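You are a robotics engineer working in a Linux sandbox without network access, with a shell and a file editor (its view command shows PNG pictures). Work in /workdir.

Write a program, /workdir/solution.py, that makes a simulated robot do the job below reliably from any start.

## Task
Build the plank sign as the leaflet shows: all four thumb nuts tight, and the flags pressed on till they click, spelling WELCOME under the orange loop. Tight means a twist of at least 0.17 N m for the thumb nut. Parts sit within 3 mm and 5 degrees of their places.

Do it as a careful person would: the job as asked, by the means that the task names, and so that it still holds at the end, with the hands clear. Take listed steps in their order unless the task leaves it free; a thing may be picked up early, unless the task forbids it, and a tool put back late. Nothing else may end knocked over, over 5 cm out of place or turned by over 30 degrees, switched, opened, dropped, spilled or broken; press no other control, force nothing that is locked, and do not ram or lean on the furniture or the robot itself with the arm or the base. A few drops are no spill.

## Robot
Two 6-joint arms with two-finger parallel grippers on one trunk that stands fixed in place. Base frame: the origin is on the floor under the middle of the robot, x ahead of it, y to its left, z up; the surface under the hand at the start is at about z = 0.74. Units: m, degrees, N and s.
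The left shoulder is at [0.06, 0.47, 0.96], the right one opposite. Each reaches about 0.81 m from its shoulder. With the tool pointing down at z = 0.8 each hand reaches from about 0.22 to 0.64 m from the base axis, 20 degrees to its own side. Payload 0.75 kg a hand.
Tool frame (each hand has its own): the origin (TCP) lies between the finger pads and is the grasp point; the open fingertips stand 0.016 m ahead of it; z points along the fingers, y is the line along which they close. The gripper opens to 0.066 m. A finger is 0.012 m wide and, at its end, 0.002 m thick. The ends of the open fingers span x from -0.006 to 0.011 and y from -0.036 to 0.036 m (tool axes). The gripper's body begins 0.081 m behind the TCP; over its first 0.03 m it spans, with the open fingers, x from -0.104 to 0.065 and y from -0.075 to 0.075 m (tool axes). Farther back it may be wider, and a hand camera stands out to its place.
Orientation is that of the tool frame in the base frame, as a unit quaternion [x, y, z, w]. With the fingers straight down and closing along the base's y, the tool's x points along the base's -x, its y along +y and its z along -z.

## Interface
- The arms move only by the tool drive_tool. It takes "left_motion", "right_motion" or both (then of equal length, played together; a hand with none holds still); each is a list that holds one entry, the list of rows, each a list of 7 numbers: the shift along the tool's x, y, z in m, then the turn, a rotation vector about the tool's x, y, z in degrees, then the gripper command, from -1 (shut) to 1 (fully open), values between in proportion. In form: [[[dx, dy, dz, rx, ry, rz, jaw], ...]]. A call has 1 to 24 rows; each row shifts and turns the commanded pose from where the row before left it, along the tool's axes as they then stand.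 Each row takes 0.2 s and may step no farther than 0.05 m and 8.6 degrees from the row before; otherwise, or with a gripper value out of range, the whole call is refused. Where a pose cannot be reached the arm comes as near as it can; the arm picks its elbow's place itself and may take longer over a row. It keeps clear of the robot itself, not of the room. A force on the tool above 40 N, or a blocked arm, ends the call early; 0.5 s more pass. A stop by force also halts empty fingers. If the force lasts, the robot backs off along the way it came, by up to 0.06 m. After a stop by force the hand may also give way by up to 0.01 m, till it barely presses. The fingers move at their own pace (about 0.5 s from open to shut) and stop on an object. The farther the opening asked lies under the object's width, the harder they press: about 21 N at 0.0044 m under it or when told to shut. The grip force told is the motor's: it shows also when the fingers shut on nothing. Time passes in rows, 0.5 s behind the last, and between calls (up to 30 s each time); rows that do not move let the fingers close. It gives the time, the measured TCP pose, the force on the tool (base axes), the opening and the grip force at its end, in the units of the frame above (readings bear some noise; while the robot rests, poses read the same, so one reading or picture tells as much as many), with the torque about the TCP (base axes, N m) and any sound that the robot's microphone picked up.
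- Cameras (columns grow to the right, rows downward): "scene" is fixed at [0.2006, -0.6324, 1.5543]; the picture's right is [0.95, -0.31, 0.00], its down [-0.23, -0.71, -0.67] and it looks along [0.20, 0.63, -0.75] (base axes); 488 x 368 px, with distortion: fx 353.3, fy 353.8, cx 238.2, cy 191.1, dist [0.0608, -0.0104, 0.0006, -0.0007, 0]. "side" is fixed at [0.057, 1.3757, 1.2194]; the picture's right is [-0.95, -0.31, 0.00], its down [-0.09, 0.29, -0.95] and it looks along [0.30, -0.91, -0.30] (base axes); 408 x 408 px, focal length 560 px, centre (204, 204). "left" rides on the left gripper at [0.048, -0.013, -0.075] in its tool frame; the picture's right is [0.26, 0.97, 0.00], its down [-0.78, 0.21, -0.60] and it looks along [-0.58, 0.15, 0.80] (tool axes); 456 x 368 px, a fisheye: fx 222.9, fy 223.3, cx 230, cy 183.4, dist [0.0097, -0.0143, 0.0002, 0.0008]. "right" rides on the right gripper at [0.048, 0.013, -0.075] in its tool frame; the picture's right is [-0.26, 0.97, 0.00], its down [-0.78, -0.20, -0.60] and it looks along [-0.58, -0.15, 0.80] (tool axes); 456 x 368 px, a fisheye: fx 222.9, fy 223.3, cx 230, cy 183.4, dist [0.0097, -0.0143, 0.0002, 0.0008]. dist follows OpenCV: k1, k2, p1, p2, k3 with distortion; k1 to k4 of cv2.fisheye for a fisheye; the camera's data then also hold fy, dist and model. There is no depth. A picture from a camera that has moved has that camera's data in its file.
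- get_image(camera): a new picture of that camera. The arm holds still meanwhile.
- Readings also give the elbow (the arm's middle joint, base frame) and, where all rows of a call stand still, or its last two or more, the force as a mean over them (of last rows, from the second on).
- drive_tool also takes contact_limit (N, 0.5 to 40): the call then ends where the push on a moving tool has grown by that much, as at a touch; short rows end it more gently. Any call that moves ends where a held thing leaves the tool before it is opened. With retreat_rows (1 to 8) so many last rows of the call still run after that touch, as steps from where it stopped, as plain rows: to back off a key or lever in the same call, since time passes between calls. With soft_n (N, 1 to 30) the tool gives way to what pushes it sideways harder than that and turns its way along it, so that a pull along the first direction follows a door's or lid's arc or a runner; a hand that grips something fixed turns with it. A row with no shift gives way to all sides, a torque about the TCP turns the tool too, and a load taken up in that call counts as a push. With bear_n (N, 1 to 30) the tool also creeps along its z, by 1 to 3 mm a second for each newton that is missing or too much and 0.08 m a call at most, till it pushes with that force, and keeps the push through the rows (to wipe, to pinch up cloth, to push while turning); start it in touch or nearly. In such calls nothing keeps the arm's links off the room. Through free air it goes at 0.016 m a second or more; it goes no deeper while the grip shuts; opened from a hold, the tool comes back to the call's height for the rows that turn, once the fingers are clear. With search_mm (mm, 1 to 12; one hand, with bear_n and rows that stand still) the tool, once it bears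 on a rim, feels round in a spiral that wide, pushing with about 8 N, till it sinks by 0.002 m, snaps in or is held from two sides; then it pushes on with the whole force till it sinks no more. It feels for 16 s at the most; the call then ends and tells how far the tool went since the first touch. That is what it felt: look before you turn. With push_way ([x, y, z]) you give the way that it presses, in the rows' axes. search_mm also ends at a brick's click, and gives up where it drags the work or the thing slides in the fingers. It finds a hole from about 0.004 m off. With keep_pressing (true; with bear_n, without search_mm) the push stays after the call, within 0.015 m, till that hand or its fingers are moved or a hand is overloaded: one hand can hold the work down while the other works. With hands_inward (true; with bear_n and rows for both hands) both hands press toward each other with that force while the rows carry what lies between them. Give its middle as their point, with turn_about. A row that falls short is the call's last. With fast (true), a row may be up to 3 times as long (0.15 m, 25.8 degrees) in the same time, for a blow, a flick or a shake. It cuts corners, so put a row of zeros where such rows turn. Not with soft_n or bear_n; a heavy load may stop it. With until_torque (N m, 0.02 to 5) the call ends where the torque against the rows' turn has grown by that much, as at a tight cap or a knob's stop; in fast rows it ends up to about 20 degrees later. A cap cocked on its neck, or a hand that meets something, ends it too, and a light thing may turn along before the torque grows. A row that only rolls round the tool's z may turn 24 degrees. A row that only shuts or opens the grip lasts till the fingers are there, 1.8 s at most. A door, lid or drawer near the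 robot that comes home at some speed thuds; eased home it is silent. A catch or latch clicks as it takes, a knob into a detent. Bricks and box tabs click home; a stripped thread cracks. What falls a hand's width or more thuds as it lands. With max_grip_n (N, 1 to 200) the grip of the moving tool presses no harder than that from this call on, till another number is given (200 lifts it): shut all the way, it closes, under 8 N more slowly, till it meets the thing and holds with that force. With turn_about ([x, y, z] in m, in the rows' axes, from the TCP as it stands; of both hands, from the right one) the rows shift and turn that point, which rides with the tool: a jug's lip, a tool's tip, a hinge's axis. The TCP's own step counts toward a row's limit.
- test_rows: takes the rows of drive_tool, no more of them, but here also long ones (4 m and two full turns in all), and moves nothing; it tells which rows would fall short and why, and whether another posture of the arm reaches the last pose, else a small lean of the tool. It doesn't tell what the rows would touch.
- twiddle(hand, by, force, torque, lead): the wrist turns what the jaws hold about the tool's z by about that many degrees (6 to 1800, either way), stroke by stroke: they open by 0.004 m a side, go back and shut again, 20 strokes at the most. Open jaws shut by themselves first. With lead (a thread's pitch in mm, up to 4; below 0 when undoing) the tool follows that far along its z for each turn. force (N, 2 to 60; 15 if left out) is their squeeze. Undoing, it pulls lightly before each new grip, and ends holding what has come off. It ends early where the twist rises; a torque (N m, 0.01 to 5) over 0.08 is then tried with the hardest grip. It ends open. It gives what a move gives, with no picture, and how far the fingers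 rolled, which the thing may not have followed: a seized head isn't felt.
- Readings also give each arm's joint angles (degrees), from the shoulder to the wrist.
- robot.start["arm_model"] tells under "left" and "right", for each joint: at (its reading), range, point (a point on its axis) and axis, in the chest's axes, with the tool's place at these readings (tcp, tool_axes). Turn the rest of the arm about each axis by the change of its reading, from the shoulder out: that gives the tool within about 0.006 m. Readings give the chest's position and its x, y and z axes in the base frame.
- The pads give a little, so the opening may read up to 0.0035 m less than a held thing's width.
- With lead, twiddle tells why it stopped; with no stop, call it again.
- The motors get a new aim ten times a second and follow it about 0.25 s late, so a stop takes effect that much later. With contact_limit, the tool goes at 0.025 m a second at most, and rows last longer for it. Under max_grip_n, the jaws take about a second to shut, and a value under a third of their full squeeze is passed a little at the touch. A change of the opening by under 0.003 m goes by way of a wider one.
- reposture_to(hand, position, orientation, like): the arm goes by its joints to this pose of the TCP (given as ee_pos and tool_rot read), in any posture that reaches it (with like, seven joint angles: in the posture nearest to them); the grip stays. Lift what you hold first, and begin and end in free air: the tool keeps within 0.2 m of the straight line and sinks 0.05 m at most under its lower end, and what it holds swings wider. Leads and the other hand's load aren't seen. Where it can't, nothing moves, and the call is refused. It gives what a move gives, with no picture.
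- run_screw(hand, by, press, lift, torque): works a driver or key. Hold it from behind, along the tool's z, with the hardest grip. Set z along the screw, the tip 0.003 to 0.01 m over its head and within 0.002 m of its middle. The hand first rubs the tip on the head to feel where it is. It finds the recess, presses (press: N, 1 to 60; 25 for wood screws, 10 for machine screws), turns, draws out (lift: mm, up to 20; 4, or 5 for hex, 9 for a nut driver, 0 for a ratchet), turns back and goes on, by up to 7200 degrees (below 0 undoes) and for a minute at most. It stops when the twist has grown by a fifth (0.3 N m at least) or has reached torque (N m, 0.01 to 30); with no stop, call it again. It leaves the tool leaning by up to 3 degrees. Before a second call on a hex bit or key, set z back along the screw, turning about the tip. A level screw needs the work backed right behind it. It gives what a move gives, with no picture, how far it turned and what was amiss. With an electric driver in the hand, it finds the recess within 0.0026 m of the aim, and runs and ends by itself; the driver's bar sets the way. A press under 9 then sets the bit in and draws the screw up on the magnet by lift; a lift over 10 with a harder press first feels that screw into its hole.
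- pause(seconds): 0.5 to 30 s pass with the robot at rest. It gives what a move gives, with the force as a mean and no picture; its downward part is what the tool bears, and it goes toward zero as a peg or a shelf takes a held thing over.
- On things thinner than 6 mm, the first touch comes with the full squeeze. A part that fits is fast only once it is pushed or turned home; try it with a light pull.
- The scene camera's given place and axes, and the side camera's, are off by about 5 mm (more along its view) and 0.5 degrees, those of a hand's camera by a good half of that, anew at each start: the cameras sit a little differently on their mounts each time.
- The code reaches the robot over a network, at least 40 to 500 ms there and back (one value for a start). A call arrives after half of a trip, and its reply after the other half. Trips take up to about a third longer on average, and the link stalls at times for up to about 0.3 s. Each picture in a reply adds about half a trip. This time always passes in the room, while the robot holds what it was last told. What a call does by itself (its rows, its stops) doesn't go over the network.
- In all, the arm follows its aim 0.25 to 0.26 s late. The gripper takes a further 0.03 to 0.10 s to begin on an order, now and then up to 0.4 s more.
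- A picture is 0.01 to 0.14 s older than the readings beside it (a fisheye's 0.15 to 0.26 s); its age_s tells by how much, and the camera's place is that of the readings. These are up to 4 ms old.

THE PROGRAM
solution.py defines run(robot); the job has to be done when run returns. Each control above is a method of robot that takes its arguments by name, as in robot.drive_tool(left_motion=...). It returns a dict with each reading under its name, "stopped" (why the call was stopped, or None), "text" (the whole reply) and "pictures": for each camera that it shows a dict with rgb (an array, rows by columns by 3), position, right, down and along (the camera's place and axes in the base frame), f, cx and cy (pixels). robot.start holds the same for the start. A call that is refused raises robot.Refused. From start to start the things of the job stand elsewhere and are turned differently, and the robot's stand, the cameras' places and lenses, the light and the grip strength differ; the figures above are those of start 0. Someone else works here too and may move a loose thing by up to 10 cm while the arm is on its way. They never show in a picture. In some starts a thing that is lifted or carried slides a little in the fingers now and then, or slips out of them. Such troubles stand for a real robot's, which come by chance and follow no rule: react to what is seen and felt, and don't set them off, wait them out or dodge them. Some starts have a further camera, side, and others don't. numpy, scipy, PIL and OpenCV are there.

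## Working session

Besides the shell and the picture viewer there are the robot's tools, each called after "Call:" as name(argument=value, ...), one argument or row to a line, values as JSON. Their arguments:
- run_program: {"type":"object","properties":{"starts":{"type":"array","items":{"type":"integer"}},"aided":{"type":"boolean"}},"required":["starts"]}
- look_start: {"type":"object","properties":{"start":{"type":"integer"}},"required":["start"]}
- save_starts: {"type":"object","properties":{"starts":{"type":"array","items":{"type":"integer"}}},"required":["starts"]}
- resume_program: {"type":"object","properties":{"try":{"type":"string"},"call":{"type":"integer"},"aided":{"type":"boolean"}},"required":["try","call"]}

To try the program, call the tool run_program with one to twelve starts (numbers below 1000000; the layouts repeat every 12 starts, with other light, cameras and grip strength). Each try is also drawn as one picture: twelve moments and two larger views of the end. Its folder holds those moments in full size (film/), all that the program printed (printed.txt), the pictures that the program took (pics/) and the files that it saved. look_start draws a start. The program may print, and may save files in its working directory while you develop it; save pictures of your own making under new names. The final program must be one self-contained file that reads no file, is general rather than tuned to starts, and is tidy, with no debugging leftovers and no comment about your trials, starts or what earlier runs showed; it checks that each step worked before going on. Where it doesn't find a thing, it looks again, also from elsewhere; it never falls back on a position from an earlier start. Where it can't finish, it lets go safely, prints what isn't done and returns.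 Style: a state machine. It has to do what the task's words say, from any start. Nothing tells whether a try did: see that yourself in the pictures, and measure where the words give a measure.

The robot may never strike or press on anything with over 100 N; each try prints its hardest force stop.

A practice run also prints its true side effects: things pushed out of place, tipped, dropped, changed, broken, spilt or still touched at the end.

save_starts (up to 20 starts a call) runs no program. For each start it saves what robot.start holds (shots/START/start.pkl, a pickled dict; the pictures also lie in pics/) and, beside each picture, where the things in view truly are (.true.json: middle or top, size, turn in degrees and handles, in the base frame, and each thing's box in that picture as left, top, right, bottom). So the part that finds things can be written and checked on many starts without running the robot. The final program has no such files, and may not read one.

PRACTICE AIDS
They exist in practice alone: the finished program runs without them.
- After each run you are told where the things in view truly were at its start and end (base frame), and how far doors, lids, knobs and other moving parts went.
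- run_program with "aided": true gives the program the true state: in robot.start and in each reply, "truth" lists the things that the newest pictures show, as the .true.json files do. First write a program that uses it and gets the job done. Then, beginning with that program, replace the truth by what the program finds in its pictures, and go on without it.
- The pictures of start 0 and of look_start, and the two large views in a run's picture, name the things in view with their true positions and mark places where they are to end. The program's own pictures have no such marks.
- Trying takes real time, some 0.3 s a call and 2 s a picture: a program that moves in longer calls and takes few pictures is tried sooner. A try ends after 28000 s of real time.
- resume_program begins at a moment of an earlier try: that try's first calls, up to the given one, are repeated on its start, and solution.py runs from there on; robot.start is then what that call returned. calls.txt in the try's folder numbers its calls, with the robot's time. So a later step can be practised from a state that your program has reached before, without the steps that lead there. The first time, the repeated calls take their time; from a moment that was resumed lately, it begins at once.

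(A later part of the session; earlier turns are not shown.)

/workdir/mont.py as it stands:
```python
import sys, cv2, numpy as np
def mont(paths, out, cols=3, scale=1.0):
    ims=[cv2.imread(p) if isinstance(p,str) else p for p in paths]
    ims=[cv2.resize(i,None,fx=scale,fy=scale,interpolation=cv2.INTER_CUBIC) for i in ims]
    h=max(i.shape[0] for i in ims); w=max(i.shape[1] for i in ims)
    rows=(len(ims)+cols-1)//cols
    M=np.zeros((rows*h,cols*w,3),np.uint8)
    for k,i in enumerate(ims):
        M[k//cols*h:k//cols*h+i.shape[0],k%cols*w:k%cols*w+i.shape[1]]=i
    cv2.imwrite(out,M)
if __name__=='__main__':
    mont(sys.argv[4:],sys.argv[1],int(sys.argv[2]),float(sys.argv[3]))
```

```bash
cd /workdir; cat src/scene.py src/plan.py src/drag.py
```

```text
TRAY_FLOOR, TRAY_RIM, RAILS = TABLE + 4 * MM, TABLE + 12 * MM, TABLE + 16 * MM
RACK_WIDTH, BACK = 0.245, 0.69
TRUNK_FRONT, TRUNK_TOP = 0.14, 0.89
LONG = (PLANK, ARROW, STRAP)
LEAST_SCORE = {PLANK: 0.9, ARROW: 0.95, STRAP: 0.7, NUT: 0.55, FLAG: 1.1}
LEAST_MATCH = 0.6
EXACT, UNSURE, LEANING = (10, 10, 0.3, 0.1, 0.1, 8), (10, 10, 4, 5, 5, 8), (10, 10, 10, 1, 2, 5)
HALF_TURN = flat(0, 0, 0, 180)


class Scene:
    """What is known of the table: the board, the parts on it, the loose parts, the tray and the rack."""

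    def __init__(self):
        self.board = self.tray = self.rack = self.front = None
        self.mounted, self.loose = [], []

    @property
    def things(self):
        return [self.board] + self.mounted + self.loose

    def floor(self, places):
        """The height at which a small part rests at these places."""
        height = np.where(self.tray.distance(places) < 0, TRAY_FLOOR, TABLE)
        for thing in [self.board] + [part for part in self.mounted if part.shape in LONG]:
            height = np.where(thing.distance(places) < 1 * MM, np.maximum(height, thing.T[2, 3]), height)
        return height

    def clearance(self, points, part):
        """How far points of a hand that takes this part stay from all else; a gap below them counts for more."""
        above = points[..., 2] + 4 * MM
        room = np.maximum(np.abs(self.tray.distance(points) + 3 * MM) - 3 * MM, above - TRAY_RIM)
        room = np.minimum(room, np.maximum(BACK + 0.5 * (above - TABLE) - points[..., 0], TABLE + 0.05 - above))
        room = np.minimum(room, np.maximum(points[..., 0] - TRUNK_FRONT, points[..., 2] - TRUNK_TOP))
        low, high = points.reshape(-1, 3).min(0), points.reshape(-1, 3).max(0)
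        hanger = Thing('loop', HANGER, flat(0, 0, HANGER.height - BOARD.height), self.board)
        for thing in self.things + [hanger] + [self.rack] * (part.shape not in LONG):
            T = thing.T
            if thing is part or np.linalg.norm((T[:3, 3] - T[:3, 3].clip(low, high))[:2]) > thing.shape.radius + 0.02:
                continue
            local = apply(inv(T), points)
            room = np.minimum(room, np.maximum(thing.shape.distance(local), local[..., 2] + 4 * MM))
            for x, y, height, _ in thing.shape.posts:
                aside = np.hypot(local[..., 0] - x, local[..., 1] - y) - POST
                room = np.minimum(room, np.maximum(aside, local[..., 2] + 4 * MM - height))
        return room

    def find(self, views, names):
        """Looks for the board, the tray and the named parts in pictures of the whole table."""
        high, low = Mosaic(views, RAILS + 6 * MM), Mosaic(views, TABLE + 13 * MM)
        places, self.loose = Mosaic.grid.places, []
        if self.mounted:
            first = self.mounted[0]
            T = high.painted(first.name, first.shape, high.seen)[0][1]
            turned = np.cos(heading(T) - heading(first.T)) < 0
            T = (T @ HALF_TURN if turned else T) @ inv(first.local)
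            self.board.lay(high.slide(T, [part for part in self.mounted if part.shape in LONG]))

        def free(long):
            taken = self.loose + [part for part in self.mounted if long or part.shape not in LONG]
            return np.all([low.seen] + [part.distance(places) > -2 * MM * (part.shape in LONG) for part in taken], 0)

        def note(name, found, spread):
            for score, T in found:
                if score > LEAST_SCORE[SHAPES[name]]:
                    self.loose.append(Thing(name, SHAPES[name], T))
                    self.loose[-1].score = score
                    self.loose[-1].expect(T, spread(self.loose[-1]))

        for name in dict.fromkeys(name for name in names if SHAPES[name] in LONG):
            allowed = np.all([high.seen] + [part.distance(places) > 0 for part in self.mounted if part.name == name], 0)
            note(name, high.painted(name, SHAPES[name], allowed, names.count(name) + 1), lambda part: LEANING)
        if not self.mounted:
            self.board = Thing('board', BOARD, level(low.boards(free(True))[0][1], TABLE + BOARD.height))
        self.board.expect(level(self.board.T, TABLE + BOARD.height), EXACT)
        self.tray = Thing('tray', TRAY, level(low.painted('tray', TRAY, free(True))[0][1], TRAY_RIM))
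        self.tray.expect(self.tray.T, (10, 10, 1, 0.1, 0.1, 5))
        relief = Mosaic(views, self.floor(places) + FLAG.height)
        letters = [name for name in names if SHAPES[name] is FLAG]
        for letter, found in zip(letters, relief.flags(letters, free(False)) if letters else []):
            note(letter, [found], self.doubt)
        nuts = relief.nuts(free(False), names.count('nut') + 1) if 'nut' in names else []
        note('nut', [(score, raised(T, NUT.height - FLAG.height)) for score, T in nuts], self.doubt)

    def doubt(self, part):
        """How well a small part's height is known: well where all of it lies on the table or in the tray."""
        sure = np.ptp(self.floor(part.corners)) < 1 * MM and self.board.distance(part.corners).min() > 0
        return (EXACT if sure else UNSURE)[:5] + (0.01 if part.shape is NUT else 8,)

    def sift(self, names):
        """Keeps of each kind of part as many as are needed, and only those whose edges were seen."""
        kept = []
        for part in sorted(self.loose, key=lambda part: -part.match - 0.5 * part.score):
            if part.match > LEAST_MATCH and sum(other.name == part.name for other in kept) < names.count(part.name):
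                part.lay(part.local)
                kept.append(part)
        self.loose = kept
        self.tray.lay(level(self.tray.T, TRAY_RIM))
        if not self.rack:
            self.rack = self.rack_under([part for part in kept if part.shape in LONG and part.T[2, 3] > RAILS])
            self.front = min(thing.corners[:, 0].min() for thing in kept + [self.tray, self.rack])

    @staticmethod
    def rack_under(parts):
        if not parts:
            raise Trouble('the rack is not to be seen')
        frame = level(max(parts, key=lambda part: part.shape.radius).T, RAILS + 8 * MM)
        corners = apply(inv(frame), np.vstack([part.corners for part in parts]))[:, :2]
        (length, width), middle = np.ptp(corners, axis=0), (corners.min(0) + corners.max(0)) / 2
        shape = Shape(box(length / MM + 10, (width + 2 * max(RACK_WIDTH - width, 0.015)) / MM), 24 * MM)
        return Thing('rack', shape, frame @ flat(*middle, 0))

    def is_threaded(self, part, seat, posts):
        """Whether a part that was found loose lies on the posts of this seat."""
        off = difference(inv(self.board.T) @ part.T, seat)
        turn = {NUT: 0, PLANK: 2, STRAP: 2}.get(part.shape, 1)
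        return np.linalg.norm(off[:2]) < 3 * MM and off[2] < posts - 1 * MM and abs(wrapped(turn * off[5])) < 6 * DEG

    def mount(self, part, seat, spread):
        part.parent, part.mounted = self.board, True
        part.expect(seat, spread)
        self.loose.remove(part)
        self.mounted.append(part)
from collections import namedtuple

PAD, HOVER = 3.5 * MM, 0.045
TILTS = (0, 8, -8, 16, -16, 24, -24, 31, -31, 37, 43, 48)
FINGER_POINTS = np.vstack([FINGER_HULLS[0][:4] + share * (FINGER_HULLS[0][[4, 6, 5, 7]] - FINGER_HULLS[0][:4])
                           for share in (-0.015, 0.12, 0.3, 0.6, 1)])
BODY_POINTS = np.array([(x, y, z) for x, z in ((-125, -105), (-104, -81), (65, -81)) for y in (-75, -37, 0, 37, 75)]
                       + [(60, y, -66) for y in (-28, 0, 28)]) * MM
RELAY_COST = 4.0

Grasp = namedtuple('Grasp', 'T width opening depth')
Transfer = namedtuple('Transfer', 'cost arm part grasp place mounts')


def hand_points(width, opening):
    finger = np.vstack([FINGER_POINTS + [0, opening / 2, 0], FINGER_POINTS[:4] + [0, width / 2, 0]])
    return np.vstack([finger, finger * [1, -1, 1], BODY_POINTS])


def fingertips_at(point, yaw, tilt, pad=PAD):
    return down(point, yaw, tilt) @ pose(None, (-pad, 0, -TIP))


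class Grasps:
    """The ways to take a shape from above, as poses of the tool in its frame, and what speaks against each."""

    def __init__(self, shape, yaws, depth, mounting_yaws, mounting_tilt, pad=PAD):
        self.all, taking, mounting = [], [], []
        for yaw in yaws:
            closing = flat(0, 0, 0, yaw)[:2, 1]
            extent = shape.outline @ closing
            middle = closing * (extent.max() + extent.min()) / 2
            for room, deep, cost in ((16 * MM, depth, 0), (9 * MM, depth, 1.5), (12 * MM, min(depth, 4 * MM), 6)):
                for tilt in TILTS:
                    T = fingertips_at(lift(middle, 5 * MM * abs(np.sin(tilt * DEG)) - deep), yaw, tilt,
                                      PAD if tilt else pad)
                    self.all.append(Grasp(T, np.ptp(extent), min(np.ptp(extent) + room, OPENING), deep))
                    taking.append(cost + (tilt / 20) ** 2)
                    fit = yaw in mounting_yaws and abs(tilt) <= mounting_tilt and deep == depth
                    mounting.append((tilt / 10) ** 2 if fit else np.inf)
        self.taking, self.mounting = np.array(taking), np.array(mounting)
        self.T = np.array([grasp.T for grasp in self.all])
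        self.points = np.array([apply(grasp.T, hand_points(grasp.width, grasp.opening)) for grasp in self.all])


AROUND = range(0, 360, 45)
GRASPS = {PLANK: Grasps(PLANK, (0, 180), 5 * MM, (0, 180), 16), ARROW: Grasps(ARROW, (0, 180), 5 * MM, (0, 180), 16),
          STRAP: Grasps(STRAP, (0, 180), 4.3 * MM, (0, 180), 16), NUT: Grasps(NUT, AROUND, 9 * MM, AROUND, 0, 0.5 * MM),
          FLAG: Grasps(FLAG, (0, 90, 180, 270), 8 * MM, (0, 180), 16)}
ALIKE_TURNS = {PLANK: (0, 180), ARROW: (0,), STRAP: (0, 180), NUT: AROUND, FLAG: (0,)}
DROPS = {PLANK: 7.5 * MM, ARROW: 7.5 * MM, STRAP: 3 * MM, NUT: 6 * MM, FLAG: 0}


class Planner:
    """Chooses the hand and the grasp for a part, and where to lay it down on the way if no one grasp will do."""

    def __init__(self, scene, arms):
        self.scene, self.arms, self.failures = scene, arms, []

    def effort(self, arm, part, T, wanted):
        """The cost of each wanted grasp on a part at this pose: infinite where it is out of reach or has no room.

        A pose of the hand at which a step has failed before costs more.
        """
        grasps = GRASPS[part.shape]
        tools = T @ grasps.T
        near, far = arm.stretch(tools), arm.stretch(raised(tools, HOVER))
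        roll = np.abs(arm.swing_and_roll(tools)[1])
        usable = np.isfinite(wanted) & (near > NEAREST + 0.01) & (far < REACH + 0.002) & (roll < 168 * DEG)
        cost = np.where(usable, (np.maximum(far - 0.55, 0) / 0.02) ** 2 + 0.3 * (roll / np.pi) ** 2, np.inf)
        for failed in (T for other, T in self.failures if other is arm):
            apart = np.abs(tools - failed)
            cost += 4 * ((apart[:, :2, 3].max(1) < 0.02) & (apart[:, :3, :3].max((1, 2)) < 0.1))
        if usable.any():
            room = self.scene.clearance(apply(T, grasps.points[usable]), part).min(1)
            cost[usable] += np.where(room > -2 * MM, (np.maximum(5 * MM - room, 0) / (1.5 * MM)) ** 2, np.inf)
        return cost

    def taking(self, arm, part, T):
        return GRASPS[part.shape].taking + self.effort(arm, part, level(T), GRASPS[part.shape].taking)

    def mounting(self, arm, part, seat):
        """For each grasp the cost of mounting the part with it, and the pose that the part then has on the board."""
        grasps, board = GRASPS[part.shape], level(self.scene.board.T)
        seats, costs = [seat @ flat(0, 0, 0, turn) for turn in ALIKE_TURNS[part.shape]], []
        for turned in seats:
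            T = raised(board @ turned, DROPS[part.shape])
            cost = grasps.mounting + self.effort(arm, part, T, grasps.mounting)
            to_camera = (T @ grasps.T)[:, :3, 0]
            if part.shape in (PLANK, ARROW):
                costs.append(np.where(to_camera[:, 1] * arm.outward < 0, cost, np.inf))
            elif part.shape is NUT and (T - board)[1, 3] * arm.outward < 0:
                costs.append(cost + np.inf)
            else:
                costs.append(cost + 0.7 * (1 + to_camera @ unit(T[:3, 3] - board[:3, 3])))
        return np.min(costs, axis=0), [seats[k] for k in np.argmin(costs, axis=0)]

    @staticmethod
    def best(transfers):
        """The cheapest transfer for which the arm has the postures."""
        for transfer in sorted(transfers, key=lambda transfer: transfer.cost):
            cost, arm, part, grasp, place, _ = transfer
            if np.isfinite(cost) and all(arm.posture(raised(T, height) @ grasp.T) is not None
                                         for T in (level(part.T), place) for height in (0, HOVER)):
                return transfer

    def on_seat(self, part, seat):
        """The hand and the grasp with which to go on with a part that lies on its seat already."""
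        options = []
        for arm in self.arms:
            costs, seats = self.mounting(arm, part, seat)
            place = self.scene.board.T @ seats[costs.argmin()]
            options.append(Transfer(costs.min(), arm, part, GRASPS[part.shape].all[costs.argmin()], place, True))
        return min(options, key=lambda transfer: transfer.cost)

    def to_seat(self, parts, seat):
        """The next transfer that brings one of these parts to its seat."""
        direct, mounting = [], {arm: self.mounting(arm, parts[0], seat) for arm in self.arms}
        if not any(np.isfinite(costs).any() for costs, _ in mounting.values()):
            return None
        for part in parts:
            for arm, (costs, seats) in mounting.items():
                direct += [Transfer(cost, arm, part, grasp, self.scene.board.T @ turned, True) for cost, grasp, turned
                           in zip(costs + self.taking(arm, part, part.T), GRASPS[part.shape].all, seats)]
        direct = self.best(direct)
        if direct and direct.cost < RELAY_COST + 2:
            return direct

        def onward(part, T):
            rest = min((costs + GRASPS[part.shape].taking + self.effort(arm, part, T, costs)).min()
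                       for arm, (costs, _) in mounting.items())
            return min(rest, 30 + 30 * np.hypot(T[0, 3] - 0.33, T[1, 3]))

        part = min(parts, key=lambda part: min(self.taking(arm, part, part.T).min() for arm in self.arms))
        return self.best([transfer for transfer in (direct, self.aside(part, onward)) if transfer])

    def spots(self, part, shunned):
        """Free poses for a part: on the table, in the tray and on the outer planks of the sign."""
        scene, shape = self.scene, part.shape
        places = Grid((scene.front, scene.tray.corners[:, 1].min()), (0.58, scene.rack.T[1, 3]), 0.02).places
        bearing = [other for other in scene.mounted if other.shape is PLANK]
        places = np.vstack([places.reshape(-1, 2)]
                           + [apply(plank.T, lift(np.outer(np.arange(-5, 6), (0.02, 0))))[:, :2] for plank in bearing])
        poses = np.array([flat(*place, z + shape.height, heading(scene.board.T) / DEG + yaw)
                          for place, z in zip(places, scene.floor(places)) for yaw in AROUND])
        outline = np.vstack([shape.outline + share * shape.sides for share in np.arange(0, 1, 0.02 / shape.lengths.max())])
        rim, core = (lift(points) @ poses[:, :3, :3].transpose(0, 2, 1) + poses[:, None, :3, 3]
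                     for points in (np.r_[outline, outline * [1, 0]], np.clip(0.8 * shape.outline, -0.016, 0.016)))
        free = (np.ptp(scene.floor(core), axis=1) < 1 * MM) & (core[..., 0].min(1) > scene.front + 8 * MM)
        free &= rim[..., 0].max(1) < BACK - 0.04
        free &= scene.clearance(rim - UP * (shape.height - 6 * MM), part).min(1) > 7 * MM
        free &= (scene.rack.distance(rim).min(1) > 0.01) & (np.linalg.norm((poses - part.T)[:, :2, 3], axis=1) > 0.01)
        on_plank = np.any([plank.distance(poses[:, :3, 3]) < -0.019 for plank in bearing] + [free & False], axis=0)
        free &= on_plank | (scene.board.distance(rim).min(1) > 0.015)
        for thing in shunned:
            free &= thing.distance(rim).min(1) > 0.035
        return poses[free]

    def aside(self, part, onward=None, shunned=()):
        """A transfer to a free spot; onward gives what the rest of the way costs from a pose."""
        grasps, poses, transfers = GRASPS[part.shape], self.spots(part, shunned), []
        if not len(poses):
            return None
        places = poses[:, :2, 3]
        near_part = np.linalg.norm(places - part.T[:2, 3], axis=1)
        shared = np.max([np.linalg.norm(places - arm.shoulder[:2], axis=1) for arm in self.arms], axis=0)
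        handy = np.min([np.linalg.norm(places - arm.shoulder[:2], axis=1) for arm in self.arms], axis=0)
        chosen = np.r_[np.argsort(near_part + 3 * np.abs(handy - handy.clip(0.32, 0.5)))[:100], np.argsort(shared)[:200]]
        taking = {arm: self.taking(arm, part, part.T) for arm in self.arms}
        for k in np.unique(chosen):
            T, rest = poses[k], None
            for arm, costs in taking.items():
                costs = costs + self.effort(arm, part, T, np.where(costs < costs.min() + 8, 0, np.inf))
                if np.isfinite(costs).any():
                    rest = rest or RELAY_COST + 2 * near_part[k] + (
                        onward(part, T) if onward else min(self.taking(other, part, T).min() for other in self.arms))
                    transfers.append(Transfer(costs.min() + rest, arm, part, grasps.all[costs.argmin()], T, False))
        return self.best(transfers)
BENCH = 0.36
GYRATION = 0.14
BOARD_RIM = np.array([(x, y) for x in np.linspace(-0.158, 0.158, 9) for y in (-0.063, 0.063)]
                     + [(x, y) for x in (-0.158, 0.158) for y in (-0.03, 0, 0.03)])

Pull = namedtuple('Pull', 'arm stud grasp path swept')


def turned_by(states, points):
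    """Points of the board on the table; a state of the board is its x, y and turn."""
    cos, sin = np.cos(states[..., 2]), np.sin(states[..., 2])
    x, y = points[..., 0], points[..., 1]
    return states[..., :2] + np.stack([cos * x - sin * y, sin * x + cos * y], -1)


def trail(states, studs, targets, steps=12):
    """The states that the board goes through while one of its studs is drawn straight to a place."""
    path = [states]
    for left in range(steps, 0, -1):
        at = turned_by(path[-1], studs)
        step, around = (targets - at) / left, (at - path[-1][:, :2])[:, ::-1] * [-1, 1]
        turn = (around * step).sum(1, keepdims=True) / (GYRATION ** 2 + (around ** 2).sum(1, keepdims=True))
        path.append(path[-1] + np.c_[step - around * turn, turn])


class Bench:
    """The place between the tray and the rack where the hands reach all of the board, and the way there."""

    def __init__(self, scene, arms):
        self.scene, self.arms = scene, arms
        self.state = np.r_[scene.board.T[:2, 3], heading(scene.board.T)]
        options = lift(Grid((max(scene.front + 0.045, 0.325), -0.15), (0.4, 0.35), 5 * MM).places.reshape(-1, 2), np.pi / 2)
        self.goal = options[(self.drawback(options) + np.abs(options[:, 0] - BENCH) / 10).argmin()]
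        self.astray = self.miss(self.state)

    def room(self, states):
        rim = turned_by(states[..., None, :], BOARD_RIM)
        return np.minimum(self.scene.tray.distance(rim), self.scene.rack.distance(rim)).min(-1)

    def drawback(self, states):
        """By how much a place lacks room, the studs lie too far from the hands and the middle from the left hand."""
        studs, (left, right) = turned_by(states[..., None, :], np.array(STUDS)), (arm.shoulder[:2] for arm in self.arms)
        far = np.linalg.norm(studs - np.where(studs[..., 1:] > states[..., None, 1:2], left, right), axis=-1).max(-1)
        return (np.maximum(0.024 - self.room(states), 0) + np.maximum(far - 0.54, 0)
                + np.maximum(np.linalg.norm(states[..., :2] - left, axis=-1) - 0.52, 0) / 2)

    def miss(self, states):
        """How far the board's ends lie from their places, whichever way round it lies."""
        ends = np.array([(END, 0), (-END, 0)])
        now, goal = turned_by(states[..., None, :], ends), turned_by(self.goal, ends)
        return np.min([np.linalg.norm(now - goal[::way], axis=-1).max(-1) for way in (1, -1)], axis=0)

    def in_the_way(self, path):
        """Which of the loose small parts the board comes near on each of these paths."""
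        parts = [part for part in self.scene.loose if part.shape not in LONG]
        offsets = np.array([part.T[:2, 3] for part in parts]).reshape(-1, 2) - path[..., None, :2]
        local = turned_by((path * [0, 0, -1])[..., None, :], offsets)
        gap = np.minimum(BOARD.distance(local), HANGER.distance(local)).min(0) - [part.shape.radius for part in parts]
        return parts, gap < 0.014

    def plan(self, count=6000):
        """The first of the best few pulls, found by trying many."""
        random, goal_studs = np.random.default_rng(0), turned_by(self.goal, np.array(STUDS))
        room = min(self.room(self.state), 0.015)
        reach = max(turned_by(self.state, BOARD_RIM)[:, 0].max(), BACK - 0.03)
        beam, plans = [(self.state, 0.0, self.in_the_way(self.state[None])[1] & False, [])], []
        for _ in range(4):
            parents = random.integers(len(beam), size=count)
            states, spent, met = (np.array([entry[k] for entry in beam])[parents] for k in range(3))
            studs, hands = np.array(STUDS)[random.integers(4, size=count)], random.integers(2, size=count)
            tilts = random.choice([0, 0, 0, 12, 24, 34], count)
            scatter = random.choice([0.003, 0.015, 0.04, 0.08], (count, 1)) * random.normal(size=(count, 2))
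            path = trail(states, studs, goal_studs[random.integers(4, size=count)] + scatter)
            turn, held = path[..., 2] - states[:, 2], turned_by(path, studs)
            out = held - np.array([arm.shoulder[:2] for arm in self.arms])[hands]
            lean = np.arctan2(out[0, :, 1], out[0, :, 0]) + turn
            wrist = out - ((WRIST + TIP) * np.sin(tilts * DEG))[:, None] * np.stack([np.cos(lean), np.sin(lean)], -1)
            depth = turned_by(path[..., None, :], BOARD.outline)[..., 0]
            excess = [np.linalg.norm(wrist, axis=2) - REACH + 0.015, room - self.room(path), depth.max(2) - reach,
                      self.scene.front - 0.03 - depth.min(2), self.goal[0] - 0.015 - path[..., 0], 0.1 * (np.abs(turn) - 100 * DEG)]
            spent = spent + 1 + 3 * np.linalg.norm(held[-1] - held[0], axis=1) + (tilts / 25) ** 2
            spent += sum(np.maximum(each, 0).max(0) for each in excess) / (2 * MM)
            met = met | self.in_the_way(path)[1]
            cost, miss = spent + 0.7 * met.sum(1), self.miss(path[-1])

            def entry(k):
                pull = self.arms[hands[k]], studs[k], lean[0, k], tilts[k], path[:, k]
                return path[-1, k], spent[k], met[k], beam[parents[k]][3] + [pull]

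            final = cost + np.maximum(miss - 6 * MM, 0) / (4 * MM)
            plans.append((final.min(), entry(final.argmin())[3]))
            beam = [entry(k) for k in np.argsort(cost + miss / 0.03)[:150]]
        pulls = min(plans, key=lambda plan: plan[0])[1]
        arm, stud, lean, tilt, path = pulls[0]
        covered = [part for part in self.scene.mounted if part.distance(apply(self.scene.board.T, lift(stud))) < 0]
        nut = any(part.shape is NUT for part in covered)
        tips = max([9 * MM] + [part.local[2, 3] + 3 * MM for part in covered if part.shape in LONG])
        T = fingertips_at(lift(stud, tips), (lean - self.state[2]) / DEG, tilt)
        grasp = Grasp(T, 2 * (NUT.radius if nut else POST), 0.042 if nut else 0.032, 26 * MM - tips)
        return Pull(arm, stud, grasp, path, np.vstack([pull[4] for pull in pulls]))
```

```bash
cd /workdir; cat src/x.py sm.sh f.sh seg.sh ed.py
```

```text
import pickle, time, os, traceback, builtins, json
np.set_printoptions(precision=1,suppress=True,linewidth=200)
G=globals()
OUT=None
def print(*a): builtins.print(*a,file=OUT)
def f1(a): return '['+' '.join(f'{x:.1f}' for x in np.ravel(a))+']'
class Spy:
    def __init__(s,r): s.r=r; s.start=r.start; s.Refused=r.Refused; s.truth=r.start.get('truth'); s.n=0; s.log=[]; s.clock=0
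    def __getattr__(s,n):
        def f(**k):
            s.n+=1
            o=getattr(s.r,n)(**k)
            if n=='get_image': s.truth=o.get('truth')
            s.clock=o.get('clock',s.clock)
            s.log.append(dict(kind=n,args=k,reply=o))
            t=' ; '.join(x for x in o['text'].split('\n') if not x.startswith(('left_','right_','clock','chest','left joints','right joints','stops so far','stopped in')))
            if n!='get_image' and (t or o['stopped']): print(f'   >{s.n}',t[:150],'|',(o['stopped'] or '')[:100])
            return o
        return f
class Put(pickle.Pickler):
    def persistent_id(s,o):
        if isinstance(o,Spy): return 'robot'
        if isinstance(o,(Shape,type)):
            for k,v in G.items():
                if v is o: return k
            for i,(sh,_,_) in enumerate(HAND_BODIES):
                if sh is o: return i
class Get(pickle.Unpickler):
    def persistent_load(s,k): return s.robot if k=='robot' else HAND_BODIES[k][0] if isinstance(k,int) else G[k]
def restore(path,robot):
    u=Get(open(path,'rb')); u.robot=robot; b,name,robot.n=u.load(); return b,getattr(b,name)
def draw(v,scale=2,gam=.8):
    im=np.ascontiguousarray(((v.rgb.clip(0,255)[:,:,::-1]/255)**gam*255*(0.55+0.45*v.clear[...,None])).astype(np.uint8)); im=cv2.resize(im,None,fx=scale,fy=scale,interpolation=cv2.INTER_CUBIC)
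    for g in getattr(v,'groups',[]):
        u=v.project(apply(inv(v.T)@g.thing.seen_in(v),g.P))
        for p,h in zip((u+.5)*scale-.5,g.hit): cv2.circle(im,(int(p[0]*16),int(p[1]*16)),12,(255,255,0) if h else (0,0,255),-1,cv2.LINE_AA,4)
    return im
NM=dict(W='orange l',E='cream',L='purple l',C='green l',O='yellow',M='pink')
def true_of(truth,thing):
    best=None
    for t in truth or []:
        n=t['name']; x,y,z=t['centre']; yaw=t['yaw']; top=t['foot_top_z'][1]
        if NM.get(thing.name,thing.name) not in n: continue
        if 'board' in n: T=flat(x,y,.754,yaw)@pose(None,(0,-.0205,0))
        elif 'black' in n: T=flat(x,y,z+.0003,yaw)@pose(None,(-.0085,0,0))
        elif 'plank' in n: T=flat(x,y,z+.004,yaw)
        elif 'strap' in n: T=flat(x,y,z+.0025,yaw+90)
        elif 'nut' in n: T=flat(x,y,z+.0065,yaw)
        else: T=flat(x,y,z+.006,yaw)@pose(None,(0,.003,0))
        d=np.linalg.norm((T-thing.T)[:2,3])
        if d<.06 and (best is None or d<best[0]): best=d,T,t['tilt']
    return best
def versus(b,thing,view=None):
    """estimate minus truth; for parts on or over the board both relative to the board"""
    r=true_of(b.robot.truth,thing)
    if not r: return ''
    T,U=thing.seen_in(view),r[1]; rb=true_of(b.robot.truth,b.scene.board)
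    sym={PLANK:2,STRAP:2,NUT:0}.get(thing.shape,1); ang=lambda A,B:wrapped((heading(A)-heading(B))*sym)/sym/DEG if sym else 0
    if thing.parent is not None and rb and b.scene.board.distance(T[:3,3])<0:
        T,U=inv(b.scene.board.T)@T,inv(rb[1])@U
        return f'err{f1(np.r_[(T-U)[:3,3]/MM,ang(T,U)])} trueoff{f1(np.r_[(U-b.seat)[:3,3]/MM,ang(U,b.seat)])} tilt {r[2]}'
    return f'err{f1(np.r_[(T-U)[:3,3]/MM,ang(T,U)])}'
_look,_gaps,_adjust,_shut=Builder.look,Builder.gaps,adjust,Builder.shut
LAST=[]
def adjust(views,*a,**k): LAST[:]=views; return _adjust(views,*a,**k)
def look(b,arm,thing,watcher=None,extra=(),steady=False):
    before=thing.T; import io; buf=io.BytesIO(); Put(buf).dump((b,arm,thing,watcher,extra,steady)); k=len(b.robot.log)
    try: return _look(b,arm,thing,watcher,extra,steady)
    finally:
        pickle.dump((buf.getvalue(),[l['reply'] for l in b.robot.log[k:]]),open(f'k{b.robot.n:04d}.pkl','wb'))
        cv2.imwrite(f'o{b.robot.n:04d}.jpg',np.hstack([draw(v) for v in LAST[:2]]))
        s=f'  {b.robot.n} look {thing.name[:6]} m{thing.match:.2f}/{thing.support:.0f} mv{f1((difference(thing.T,before)/UNITS)[[0,1,2,5]])} {versus(b,thing)} F{f1(arm.force)}'
        for t in list(extra)+[arm.held]*bool(arm.held): s+=f' || {t.name[:6]} m{t.match:.2f}/{t.support:.0f} {versus(b,t,LAST[0])}'
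        print(s)
def gaps(b,steady=False):
    g=_gaps(b,steady); print('      gaps',f1(g[0]/MM),f1(g[1]/MM),'hand',f1(difference(b.part.local,inv(b.transfer.grasp.T))/UNITS),f'w{b.arm.width/MM:.1f}'); return g
def shut(arm,thing,width):
    try: _shut(arm,thing,width)
    finally: print(f'      shut {arm.width/MM:.1f} of {width/MM:.1f} F{f1(arm.force)}')
_roll=Arm.roll_to
def roll_to(a,angle,*x,**k):
    r=_roll(a,angle,*x,**k); print(f'      roll {angle/DEG:.0f} lag {a.wound_up:.2f} tq {a.twist} w{a.width/MM:.1f} p{f1(a.tool[:3,3]/MM)} F{f1(a.force)}'); return r
Builder.look,Builder.gaps,Builder.shut,Arm.roll_to=look,gaps,staticmethod(shut),roll_to
_wig=Arm.wiggle
def wiggle(a,end,*x):
    n=a.robot.n; _wig(a,end,*x); print(f'      wiggle {a.robot.n-n} left {(a.tool-end)[2,3]/MM:.1f} F{f1(a.force)}')
Arm.wiggle=wiggle
def announce(b,name):
    s=f'{b.robot.n} t={b.robot.clock:.0f} {name.upper()}'
    if name=='fetch':
        t=b.transfer; s+=f' {t.part.name} {t.arm.side} tilt {np.degrees(np.arccos(np.clip(-t.grasp.T[2,2],-1,1))):.0f} open {(t.grasp.opening-t.grasp.width)/MM:.0f} cost {t.cost:.1f} from {f1(t.part.T[:3,3]/MM)} to {f1(t.place[:3,3]/MM)} {"mount" if t.mounts else "relay"}'
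    if name=='drag': s+=f' {b.pull.arm.side} {f1(b.pull.path[0]/UNITS[[0,1,5]])} -> {f1(b.pull.path[-1]/UNITS[[0,1,5]])}'
    print(s)
def run(robot):
    global OUT
    OUT=open('out.txt','w',buffering=1)
    robot=Spy(robot); conf=json.load(open('/workdir/v/conf.json'))
    if robot.start.get('clock',0)>0: b,state=restore(conf['resume'],robot); state=getattr(b,conf.get('state') or state.__name__)
    else: b=Builder(robot); state=b.survey
    T0=time.time()
    if b.arms[0].__dict__.get('partner') is None: b.arms[0].partner,b.arms[1].partner=b.arms[::-1]
    try:
        exp=conf.get('exp',{}).get(os.getcwd().split('start')[-1])
        if exp: exec(open(exp).read(),{**G,'b':b}); state=None
        while state:
            name=state.__name__; announce(b,name); n=robot.n; t0=time.process_time()
            Put(open(f'c{n:04d}_{name}.pkl','wb')).dump((b,name,n))
            if b.setbacks>conf.get('setbacks',99) or len(b.todo)<=conf.get('left',-1) or time.time()-T0>conf.get('wall',1e9): break
            try: state=b.step(state)
            finally:
                if robot.log: pickle.dump(robot.log,open(f'l{n:04d}_{name}.pkl','wb')); robot.log=[]
            if name=='survey': print('   ',' '.join(f'{t.name[:2]} m{t.match:.2f}' for t in b.scene.things if t),f'cpu {time.process_time()-t0:.0f}')
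    except Exception: print(traceback.format_exc())
    builtins.print('setbacks',b.setbacks,'todo',len(b.todo))
#!/bin/bash
# summary of a run's out.txt: per part the calls, wiggles and troubles
for d in "$@"; do echo "== $d"; python3 - "$d/out.txt" <<'PY'
import sys,re
out=[];gaps=0;clock=0
for l in open(sys.argv[1]):
    m=re.match(r'(\d+) t=(\d+) ([A-Z_]+)(.*)',l)
    if m:
        n,clock,s,rest=m.groups()
        if s=='FETCH':
            g=re.match(r' (.*) (left|right) tilt (\d+).*(mount|relay)',rest); out.append(f'{n}{"=" if g[4]=="mount" else ">"}{g[1][:3]}.{g[2][0]}{g[3] if g[3]!="0" else ""}')
        elif s in('DRAG','SURVEY','PUSH','RETURN_TO_NUT','RECOVER','INSPECT'): out.append(f'{n}{s}')
    elif l.startswith('      wiggle'): out.append('w')
    elif l.startswith('done'): out.append('ok;')
    elif l.startswith('   >'):
        t=l.strip()
        if 'torque grew' not in t: out.append('snap' if 'snap' in t else '['+t[:90]+']')
    elif not l.startswith(' ') and l.strip(): out.append('!!'+l.strip()[:120]+'!!')
    elif l.startswith('  File'): out.append(l.strip()[-40:])
print(' '.join(out),f't={clock}')
PY
done
#!/bin/bash
./seg.sh $1 $2 $3 | cut -c1-${4:-210} | sed 's/look board/lb/; s/trueoff/to/; s/ mv\[[^]]*\] err\[[^]]*\] F\(.*||\)/ F\1/'
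#!/bin/bash
awk -v a=$2 -v b=$3 '{n=($1+0>0)?$1+0:n} n>=a&&n<=b' runs/$1/out.txt
def sub(f,a,b):
    f=f if '.' in f else f'src/{f}.py'
    s=open(f).read(); assert s.count(a)==1,(f,a,s.count(a)); open(f,'w').write(s.replace(a,b))
def between(f,a,b,new):
    f=f if '.' in f else f'src/{f}.py'
    s=open(f).read(); assert s.count(a)==1,(f,a,s.count(a)); i=s.index(a); j=s.index(b,i); open(f,'w').write(s[:i]+new+s[j:])
```

```bash
cd /workdir; ./sm.sh runs/031_start12 runs/031_start14 runs/031_start15 | cut -c1-2500
```

```text
== runs/031_start12
0SURVEY 44>W.l24 56>nut.r8 68DRAG 81DRAG 95=pur.l w ok; 151>bla.l 163=bla.l w ok; 226=gre.l w ok; 286=str.l w ok; 312=str.l w ok; 335>nut.r8 346=nut.l w [>448  | stopped in row 13 (left hand): the held thing left the tool; the commanded pose is] ok; 469>nut.r8 481=nut.l w [>565  | stopped in row 24 (left hand): the held thing left the tool; the commanded pose is] ok; 590=nut.r w [>695  | stopped in row 12 (right hand): the held thing left the tool; the commanded pose i] ok; 723DRAG 735=nut.r w ok; 862>W.r16 874=W.l w snap ok; 914>E.r16 927=E.l w snap ok; 961>L.r16 974=L.l w snap ok; 1018>C.r16 1031=C.l w snap ok; 1074>O.r16 1085=O.l w snap ok; 1118=M.r8 w snap ok; 1157>E.l48 1171=E.l w snap ok; 1201INSPECT !!the sign is built!! t=2665
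== runs/031_start14
0SURVEY 44>O.r 54>nut.r 66DRAG 81DRAG 95DRAG 110DRAG 125DRAG 142DRAG 154=pur.l w ok; 214=bla.l w ok; 264=gre.l w w ok; 362>str.l 375=str.r w ok; 405=str.l w ok; 429=nut.r w [>535  | stopped in row 10 (right hand): the held thing left the tool; the commanded pose i] ok; 582=nut.r w [>691  | stopped in row 14 (right hand): the held thing left the tool; the commanded pose i] !!tighten: the nut is not on its stud!! 695RECOVER 701SURVEY 742>nut.r [>751  | stopped in row 11 (right hand): the held thing left the tool; the commanded pose i] !!relay: stopped in row 11 (right hand): the held thing left the tool; the commanded pose is now the measured one!! 751RECOVER 757SURVEY 798RETURN_TO_NUT [>818  | stopped in row 16 (right hand): the held thing left the tool; the commanded pose i] !!tighten: the board is not where it was!! 822RECOVER 828SURVEY 869>nut.r [>877  | stopped in row 12 (right hand): the held thing left the tool; the commanded pose i] !!relay: stopped in row 12 (right hand): the held thing left the tool; the commanded pose is now the measured one!! 877RECOVER 883SURVEY 924>O.r 938>nut.r16 949>nut.r [>958  | stopped in row 14 (right hand): the force on the tool passed its limit at 46 N (th] !!relay: stopped in row 14 (right hand): the force on the tool passed its limit at 46 N (the readings are from after the s!! 958RECOVER t=1858
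== runs/031_start15
0SURVEY 44>M.r8 53>nut.r 65>nut.l24 76DRAG 88DRAG 101=pur.l w ok; 147=bla.l w ok; 188=gre.l [>223  | stopped in row 7 (left hand): the held thing left the tool; the commanded pose is ] !!thread: stopped in row 7 (left hand): the held thing left the tool; the commanded pose is now the measured one!! 223RECOVER 230SURVEY 271=gre.l8 [>282  | stopped in row 23 (left hand): the held thing left the tool; the commanded pose is] !!present: stopped in row 23 (left hand): the held thing left the tool; the commanded pose is now the measured one!! 282RECOVER 288SURVEY 329=gre.l8 w w ok; 384=str.l w ok; 411=str.l16 w ok; 435>nut.r 447=nut.l w ok; 549>nut.r 561=nut.l w ok; 666=nut.r w w w [>817  | stopped in row 22 (right hand): the held thing left the tool; the commanded pose i] ok; 839=nut.r w w [>973  | stopped in row 7 (right hand): the held thing left the tool; the commanded pose is] ok; 998>W.r 1012=W.l w snap ok; 1046>E.r 1057=E.l w snap ok; 1098>L.r16 1114=L.l w snap ok; 1156>C.r 1170=C.l w snap [>1206 heard: pop |] ok; 1210>O.r 1221=O.l w snap ok; 1259=M.r8 snap w ok; 1294=E.r w snap [>1339 heard: pop |] ok; 1343INSPECT !!the sign is built!! t=2973
```

```bash
cd /workdir; ./f.sh 031_start14 610 720 190 | head -120
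```

```text
  613 lb m0.00/0 F[-0.2 0.6 -7.7] || nut m0.94/12 err[-2.9 0.8 -1.2 0.0] to[1.5 0.9 15.5 0.0] tilt 3
      gaps [-1.4 1.7 14.3] [-1.4 1.7 14.3] hand [-1.4 -0.6 2.6 -0.0 0.1 0.0] w22.3
  616 lb m0.00/0 F[0.4 1.1 0.4] || nut m1.00/12 err[-3.2 0.8 -1.3 0.0] to[1.6 -0.1 14.5 0.0] tilt 3
      gaps [-1.6 0.7 13.2] [-1.6 0.7 13.2] hand [-1.5 -0.4 2.7 0.0 0.1 0.0] w22.3
  623 lb m0.00/0 F[0.9 3.6 1.7] || nut m0.83/12 err[-3.1 0.5 -1.1 0.0] to[1.4 1.9 15.5 0.0] tilt 3
      gaps [-1.8 2.3 14.4] [-1.8 2.3 14.4] hand [-1.4 -0.6 2.6 0.0 0.1 0.0] w22.3
      wiggle 14 left 1.4 F[-4.9 -7.0 9.5]
  638 lb m1.00/1 F[-4.9 -7.0 9.5] || nut m1.00/12 err[-2.0 -0.3 0.3 0.0] to[1.5 0.9 5.5 0.0] tilt 0
      gaps [-0.5 0.6 5.8] [-0.5 0.6 5.8] hand [-0.6 -0.3 0.7 0.0 0.1 0.0] w22.3
638 t=1201 START_NUT
  640 lb m0.00/0 F[-1.2 -2.0 4.5] || nut m0.90/19 err[-2.0 -0.3 0.2 0.0] to[1.5 0.9 5.5 0.0] tilt 0
      roll -163 lag -0.04 tq 0.0 w37.2 p[246.5 -154.8 790.7] F[-1.4 -1.7 -3.2]
      shut 22.3 of 25.5 F[0.6 1.2 -0.7]
642 t=1207 RUN_DOWN
      roll 163 lag 0.04 tq -0.01 w22.3 p[246.7 -155.4 790.5] F[2.3 2.7 0.5]
  645 lb m1.00/1 F[-1.5 -2.1 -3.3] || nut m1.00/18 err[-1.6 1.4 -0.2 0.0] to[1.0 -0.6 5.5 0.0] tilt 0
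      roll -163 lag -0.02 tq -0.1 w37.2 p[245.3 -157.0 790.2] F[-0.6 -2.2 -3.1]
      shut 23.3 of 25.5 F[6.0 8.2 0.0]
      roll 163 lag 0.12 tq 0.09 w22.3 p[245.2 -155.7 791.6] F[1.7 1.1 1.1]
  652 lb m1.00/1 F[1.9 3.4 -2.5] || nut m0.95/18 err[-2.7 1.4 -0.1 0.0] to[2.0 -0.5 4.5 0.0] tilt 0
      roll -163 lag -0.02 tq 0.06 w37.2 p[245.3 -155.8 791.6] F[1.6 2.6 -3.0]
      shut 23.3 of 25.5 F[-3.8 -8.1 4.2]
      roll 163 lag 0.17 tq 0.08 w22.3 p[243.4 -155.8 789.4] F[1.3 0.5 -3.6]
  659 lb m1.00/1 F[-2.0 -2.7 -2.9] || nut m0.95/19 err[-2.4 -0.6 -0.1 0.0] to[1.6 1.5 3.5 0.0] tilt 0
      roll -163 lag -0.08 tq -0.09 w37.2 p[242.3 -156.6 789.7] F[-1.1 -1.0 -2.3]
      shut 23.5 of 25.5 F[4.9 6.9 2.1]
      roll 163 lag 0.04 tq -0.04 w22.3 p[242.1 -156.1 789.6] F[1.7 2.7 -3.1]
  665 lb m1.00/1 F[-1.7 -2.7 -3.3] || nut m0.95/19 err[-0.7 1.8 0.5 0.0] to[0.3 -1.1 2.5 0.0] tilt 0
      roll -163 lag -0.04 tq -0.01 w37.2 p[240.7 -157.3 789.5] F[0.0 -0.5 -2.8]
      shut 23.5 of 25.5 F[-0.9 -0.5 2.8]
      roll 163 lag 0.10 tq 0.11 w22.3 p[240.2 -157.6 789.1] F[-3.2 -4.9 -2.6]
  671 lb m1.00/1 F[-2.3 -3.8 -1.3] || nut m0.89/18 err[-1.3 0.9 0.8 0.0] to[1.1 0.0 1.5 0.0] tilt 0
      roll -163 lag 0.01 tq 0.06 w37.4 p[240.9 -155.4 790.1] F[1.0 0.7 -1.0]
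      shut 22.3 of 25.5 F[0.0 -0.1 3.3]
      roll 163 lag 0.17 tq 0.12 w22.3 p[239.5 -156.8 788.7] F[0.0 -0.5 -3.6]
  680 lb m1.00/1 F[1.2 1.1 -3.1] || nut m1.00/19 err[-1.3 -0.3 0.6 0.0] to[0.9 1.0 0.5 0.0] tilt 0
      roll -163 lag -0.05 tq 0.0 w37.2 p[238.5 -157.4 789.1] F[1.6 1.1 -2.9]
      shut 23.5 of 25.5 F[-1.0 -2.6 3.2]
      roll 163 lag 0.17 tq 0.13 w22.3 p[236.6 -158.0 786.5] F[0.0 -0.4 -4.0]
  686 lb m1.00/1 F[-0.8 -2.0 -1.5] || nut m1.00/19 err[-1.9 1.2 0.5 0.0] to[1.3 -0.3 -0.5 0.0] tilt 0
      roll -163 lag -0.02 tq 0.01 w37.4 p[235.9 -158.7 786.6] F[0.7 1.0 -2.0]
      shut 23.5 of 25.5 F[4.4 8.8 -0.3]
   >691  | stopped in row 14 (right hand): the held thing left the tool; the commanded pose is now the measured
      roll 163 lag 0.00 tq -0.12 w0.0 p[224.5 -164.7 785.1] F[0.9 1.1 3.7]
691 t=1321 TIGHTEN
  695 lb m0.93/10 F[-0.3 0.9 0.8] || nut m0.39/18 err[-2.9 -1.2 1.8 0.0] to[1.3 0.3 -0.5 0.0] tilt 0
tighten: the nut is not on its stud
695 t=1325 RECOVER
701 t=1337 SURVEY
    bo m0.84 pu m0.99 bl m0.92 gr m0.98 st m1.00 st m0.99 nu m0.95 L m1.00 E m1.00 O m0.96 C m1.00 E m1.00 M m0.98 W m0.95 nu m0.89 nu m0.85 nu m0.93 cpu 23
```

```bash
cd /workdir; ls runs/031_start14 | head -20; ls runs/031_start14/film | head -20; python3 mont.py /tmp/a.png 3 0.5 runs/031_start14/o0640.jpg runs/031_start14/o0665.jpg runs/031_start14/o0680.jpg runs/031_start14/o0686.jpg runs/031_start14/o0695.jpg runs/031_start14/o0822.jpg; grep -n "^[0-9]* t=" runs/031_start14/out.txt | head -30 | cut -c1-150
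```

```text
c0000_survey.pkl
c0044_choose.pkl
c0044_fetch.pkl
c0044_make_way.pkl
c0051_relay.pkl
c0054_choose.pkl
c0054_fetch.pkl
c0054_make_way.pkl
c0063_relay.pkl
c0066_choose.pkl
c0066_drag.pkl
c0066_make_way.pkl
c0081_choose.pkl
c0081_drag.pkl
c0081_make_way.pkl
c0095_choose.pkl
c0095_drag.pkl
c0095_make_way.pkl
c0110_choose.pkl
c0110_drag.pkl
00_0s.png
01_40s.png
02_131s.png
03_188s.png
04_298s.png
05_417s.png
06_642s.png
07_883s.png
08_1092s.png
09_1277s.png
10_1589s.png
11_1858s.png
1:0 t=0 SURVEY
3:44 t=65 CHOOSE
4:44 t=65 MAKE_WAY
5:44 t=65 FETCH O right tilt 0 open 16 cost 4.3 from [280.4 -138.4 751.8] to [364.7 -265.0 756.0] relay
9:51 t=106 RELAY
10:54 t=114 CHOOSE
11:54 t=114 MAKE_WAY
12:54 t=114 FETCH nut right tilt 0 open 16 cost 4.4 from [257.4 -56.1 752.9] to [264.7 -245.0 753.0] relay
17:63 t=131 RELAY
18:66 t=138 CHOOSE
19:66 t=138 MAKE_WAY
20:66 t=138 DRAG left [450.8 26.3 -8.0] -> [414.1 58.7 -13.4]
25:81 t=161 CHOOSE
26:81 t=161 MAKE_WAY
27:81 t=161 DRAG right [417.3 59.8 -13.0] -> [394.3 -47.4 24.7]
32:95 t=193 CHOOSE
33:95 t=193 MAKE_WAY
34:95 t=193 DRAG left [396.2 -48.9 23.5] -> [375.9 -9.2 41.5]
39:110 t=223 CHOOSE
40:110 t=223 MAKE_WAY
41:110 t=223 DRAG right [375.4 -11.8 41.4] -> [412.3 -10.8 55.6]
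46:125 t=251 CHOOSE
47:125 t=251 MAKE_WAY
48:125 t=251 DRAG left [414.8 -10.9 54.4] -> [366.6 -12.0 74.7]
53:142 t=281 CHOOSE
54:142 t=281 MAKE_WAY
55:142 t=281 DRAG left [367.4 -9.3 73.1] -> [324.7 -13.1 88.9]
60:154 t=303 CHOOSE
61:154 t=303 FETCH purple plank left tilt 0 open 16 cost 0.2 from [464.5 273.6 763.6] to [288.1 -7.0 762.3] mount
65:161 t=312 PRESENT
```

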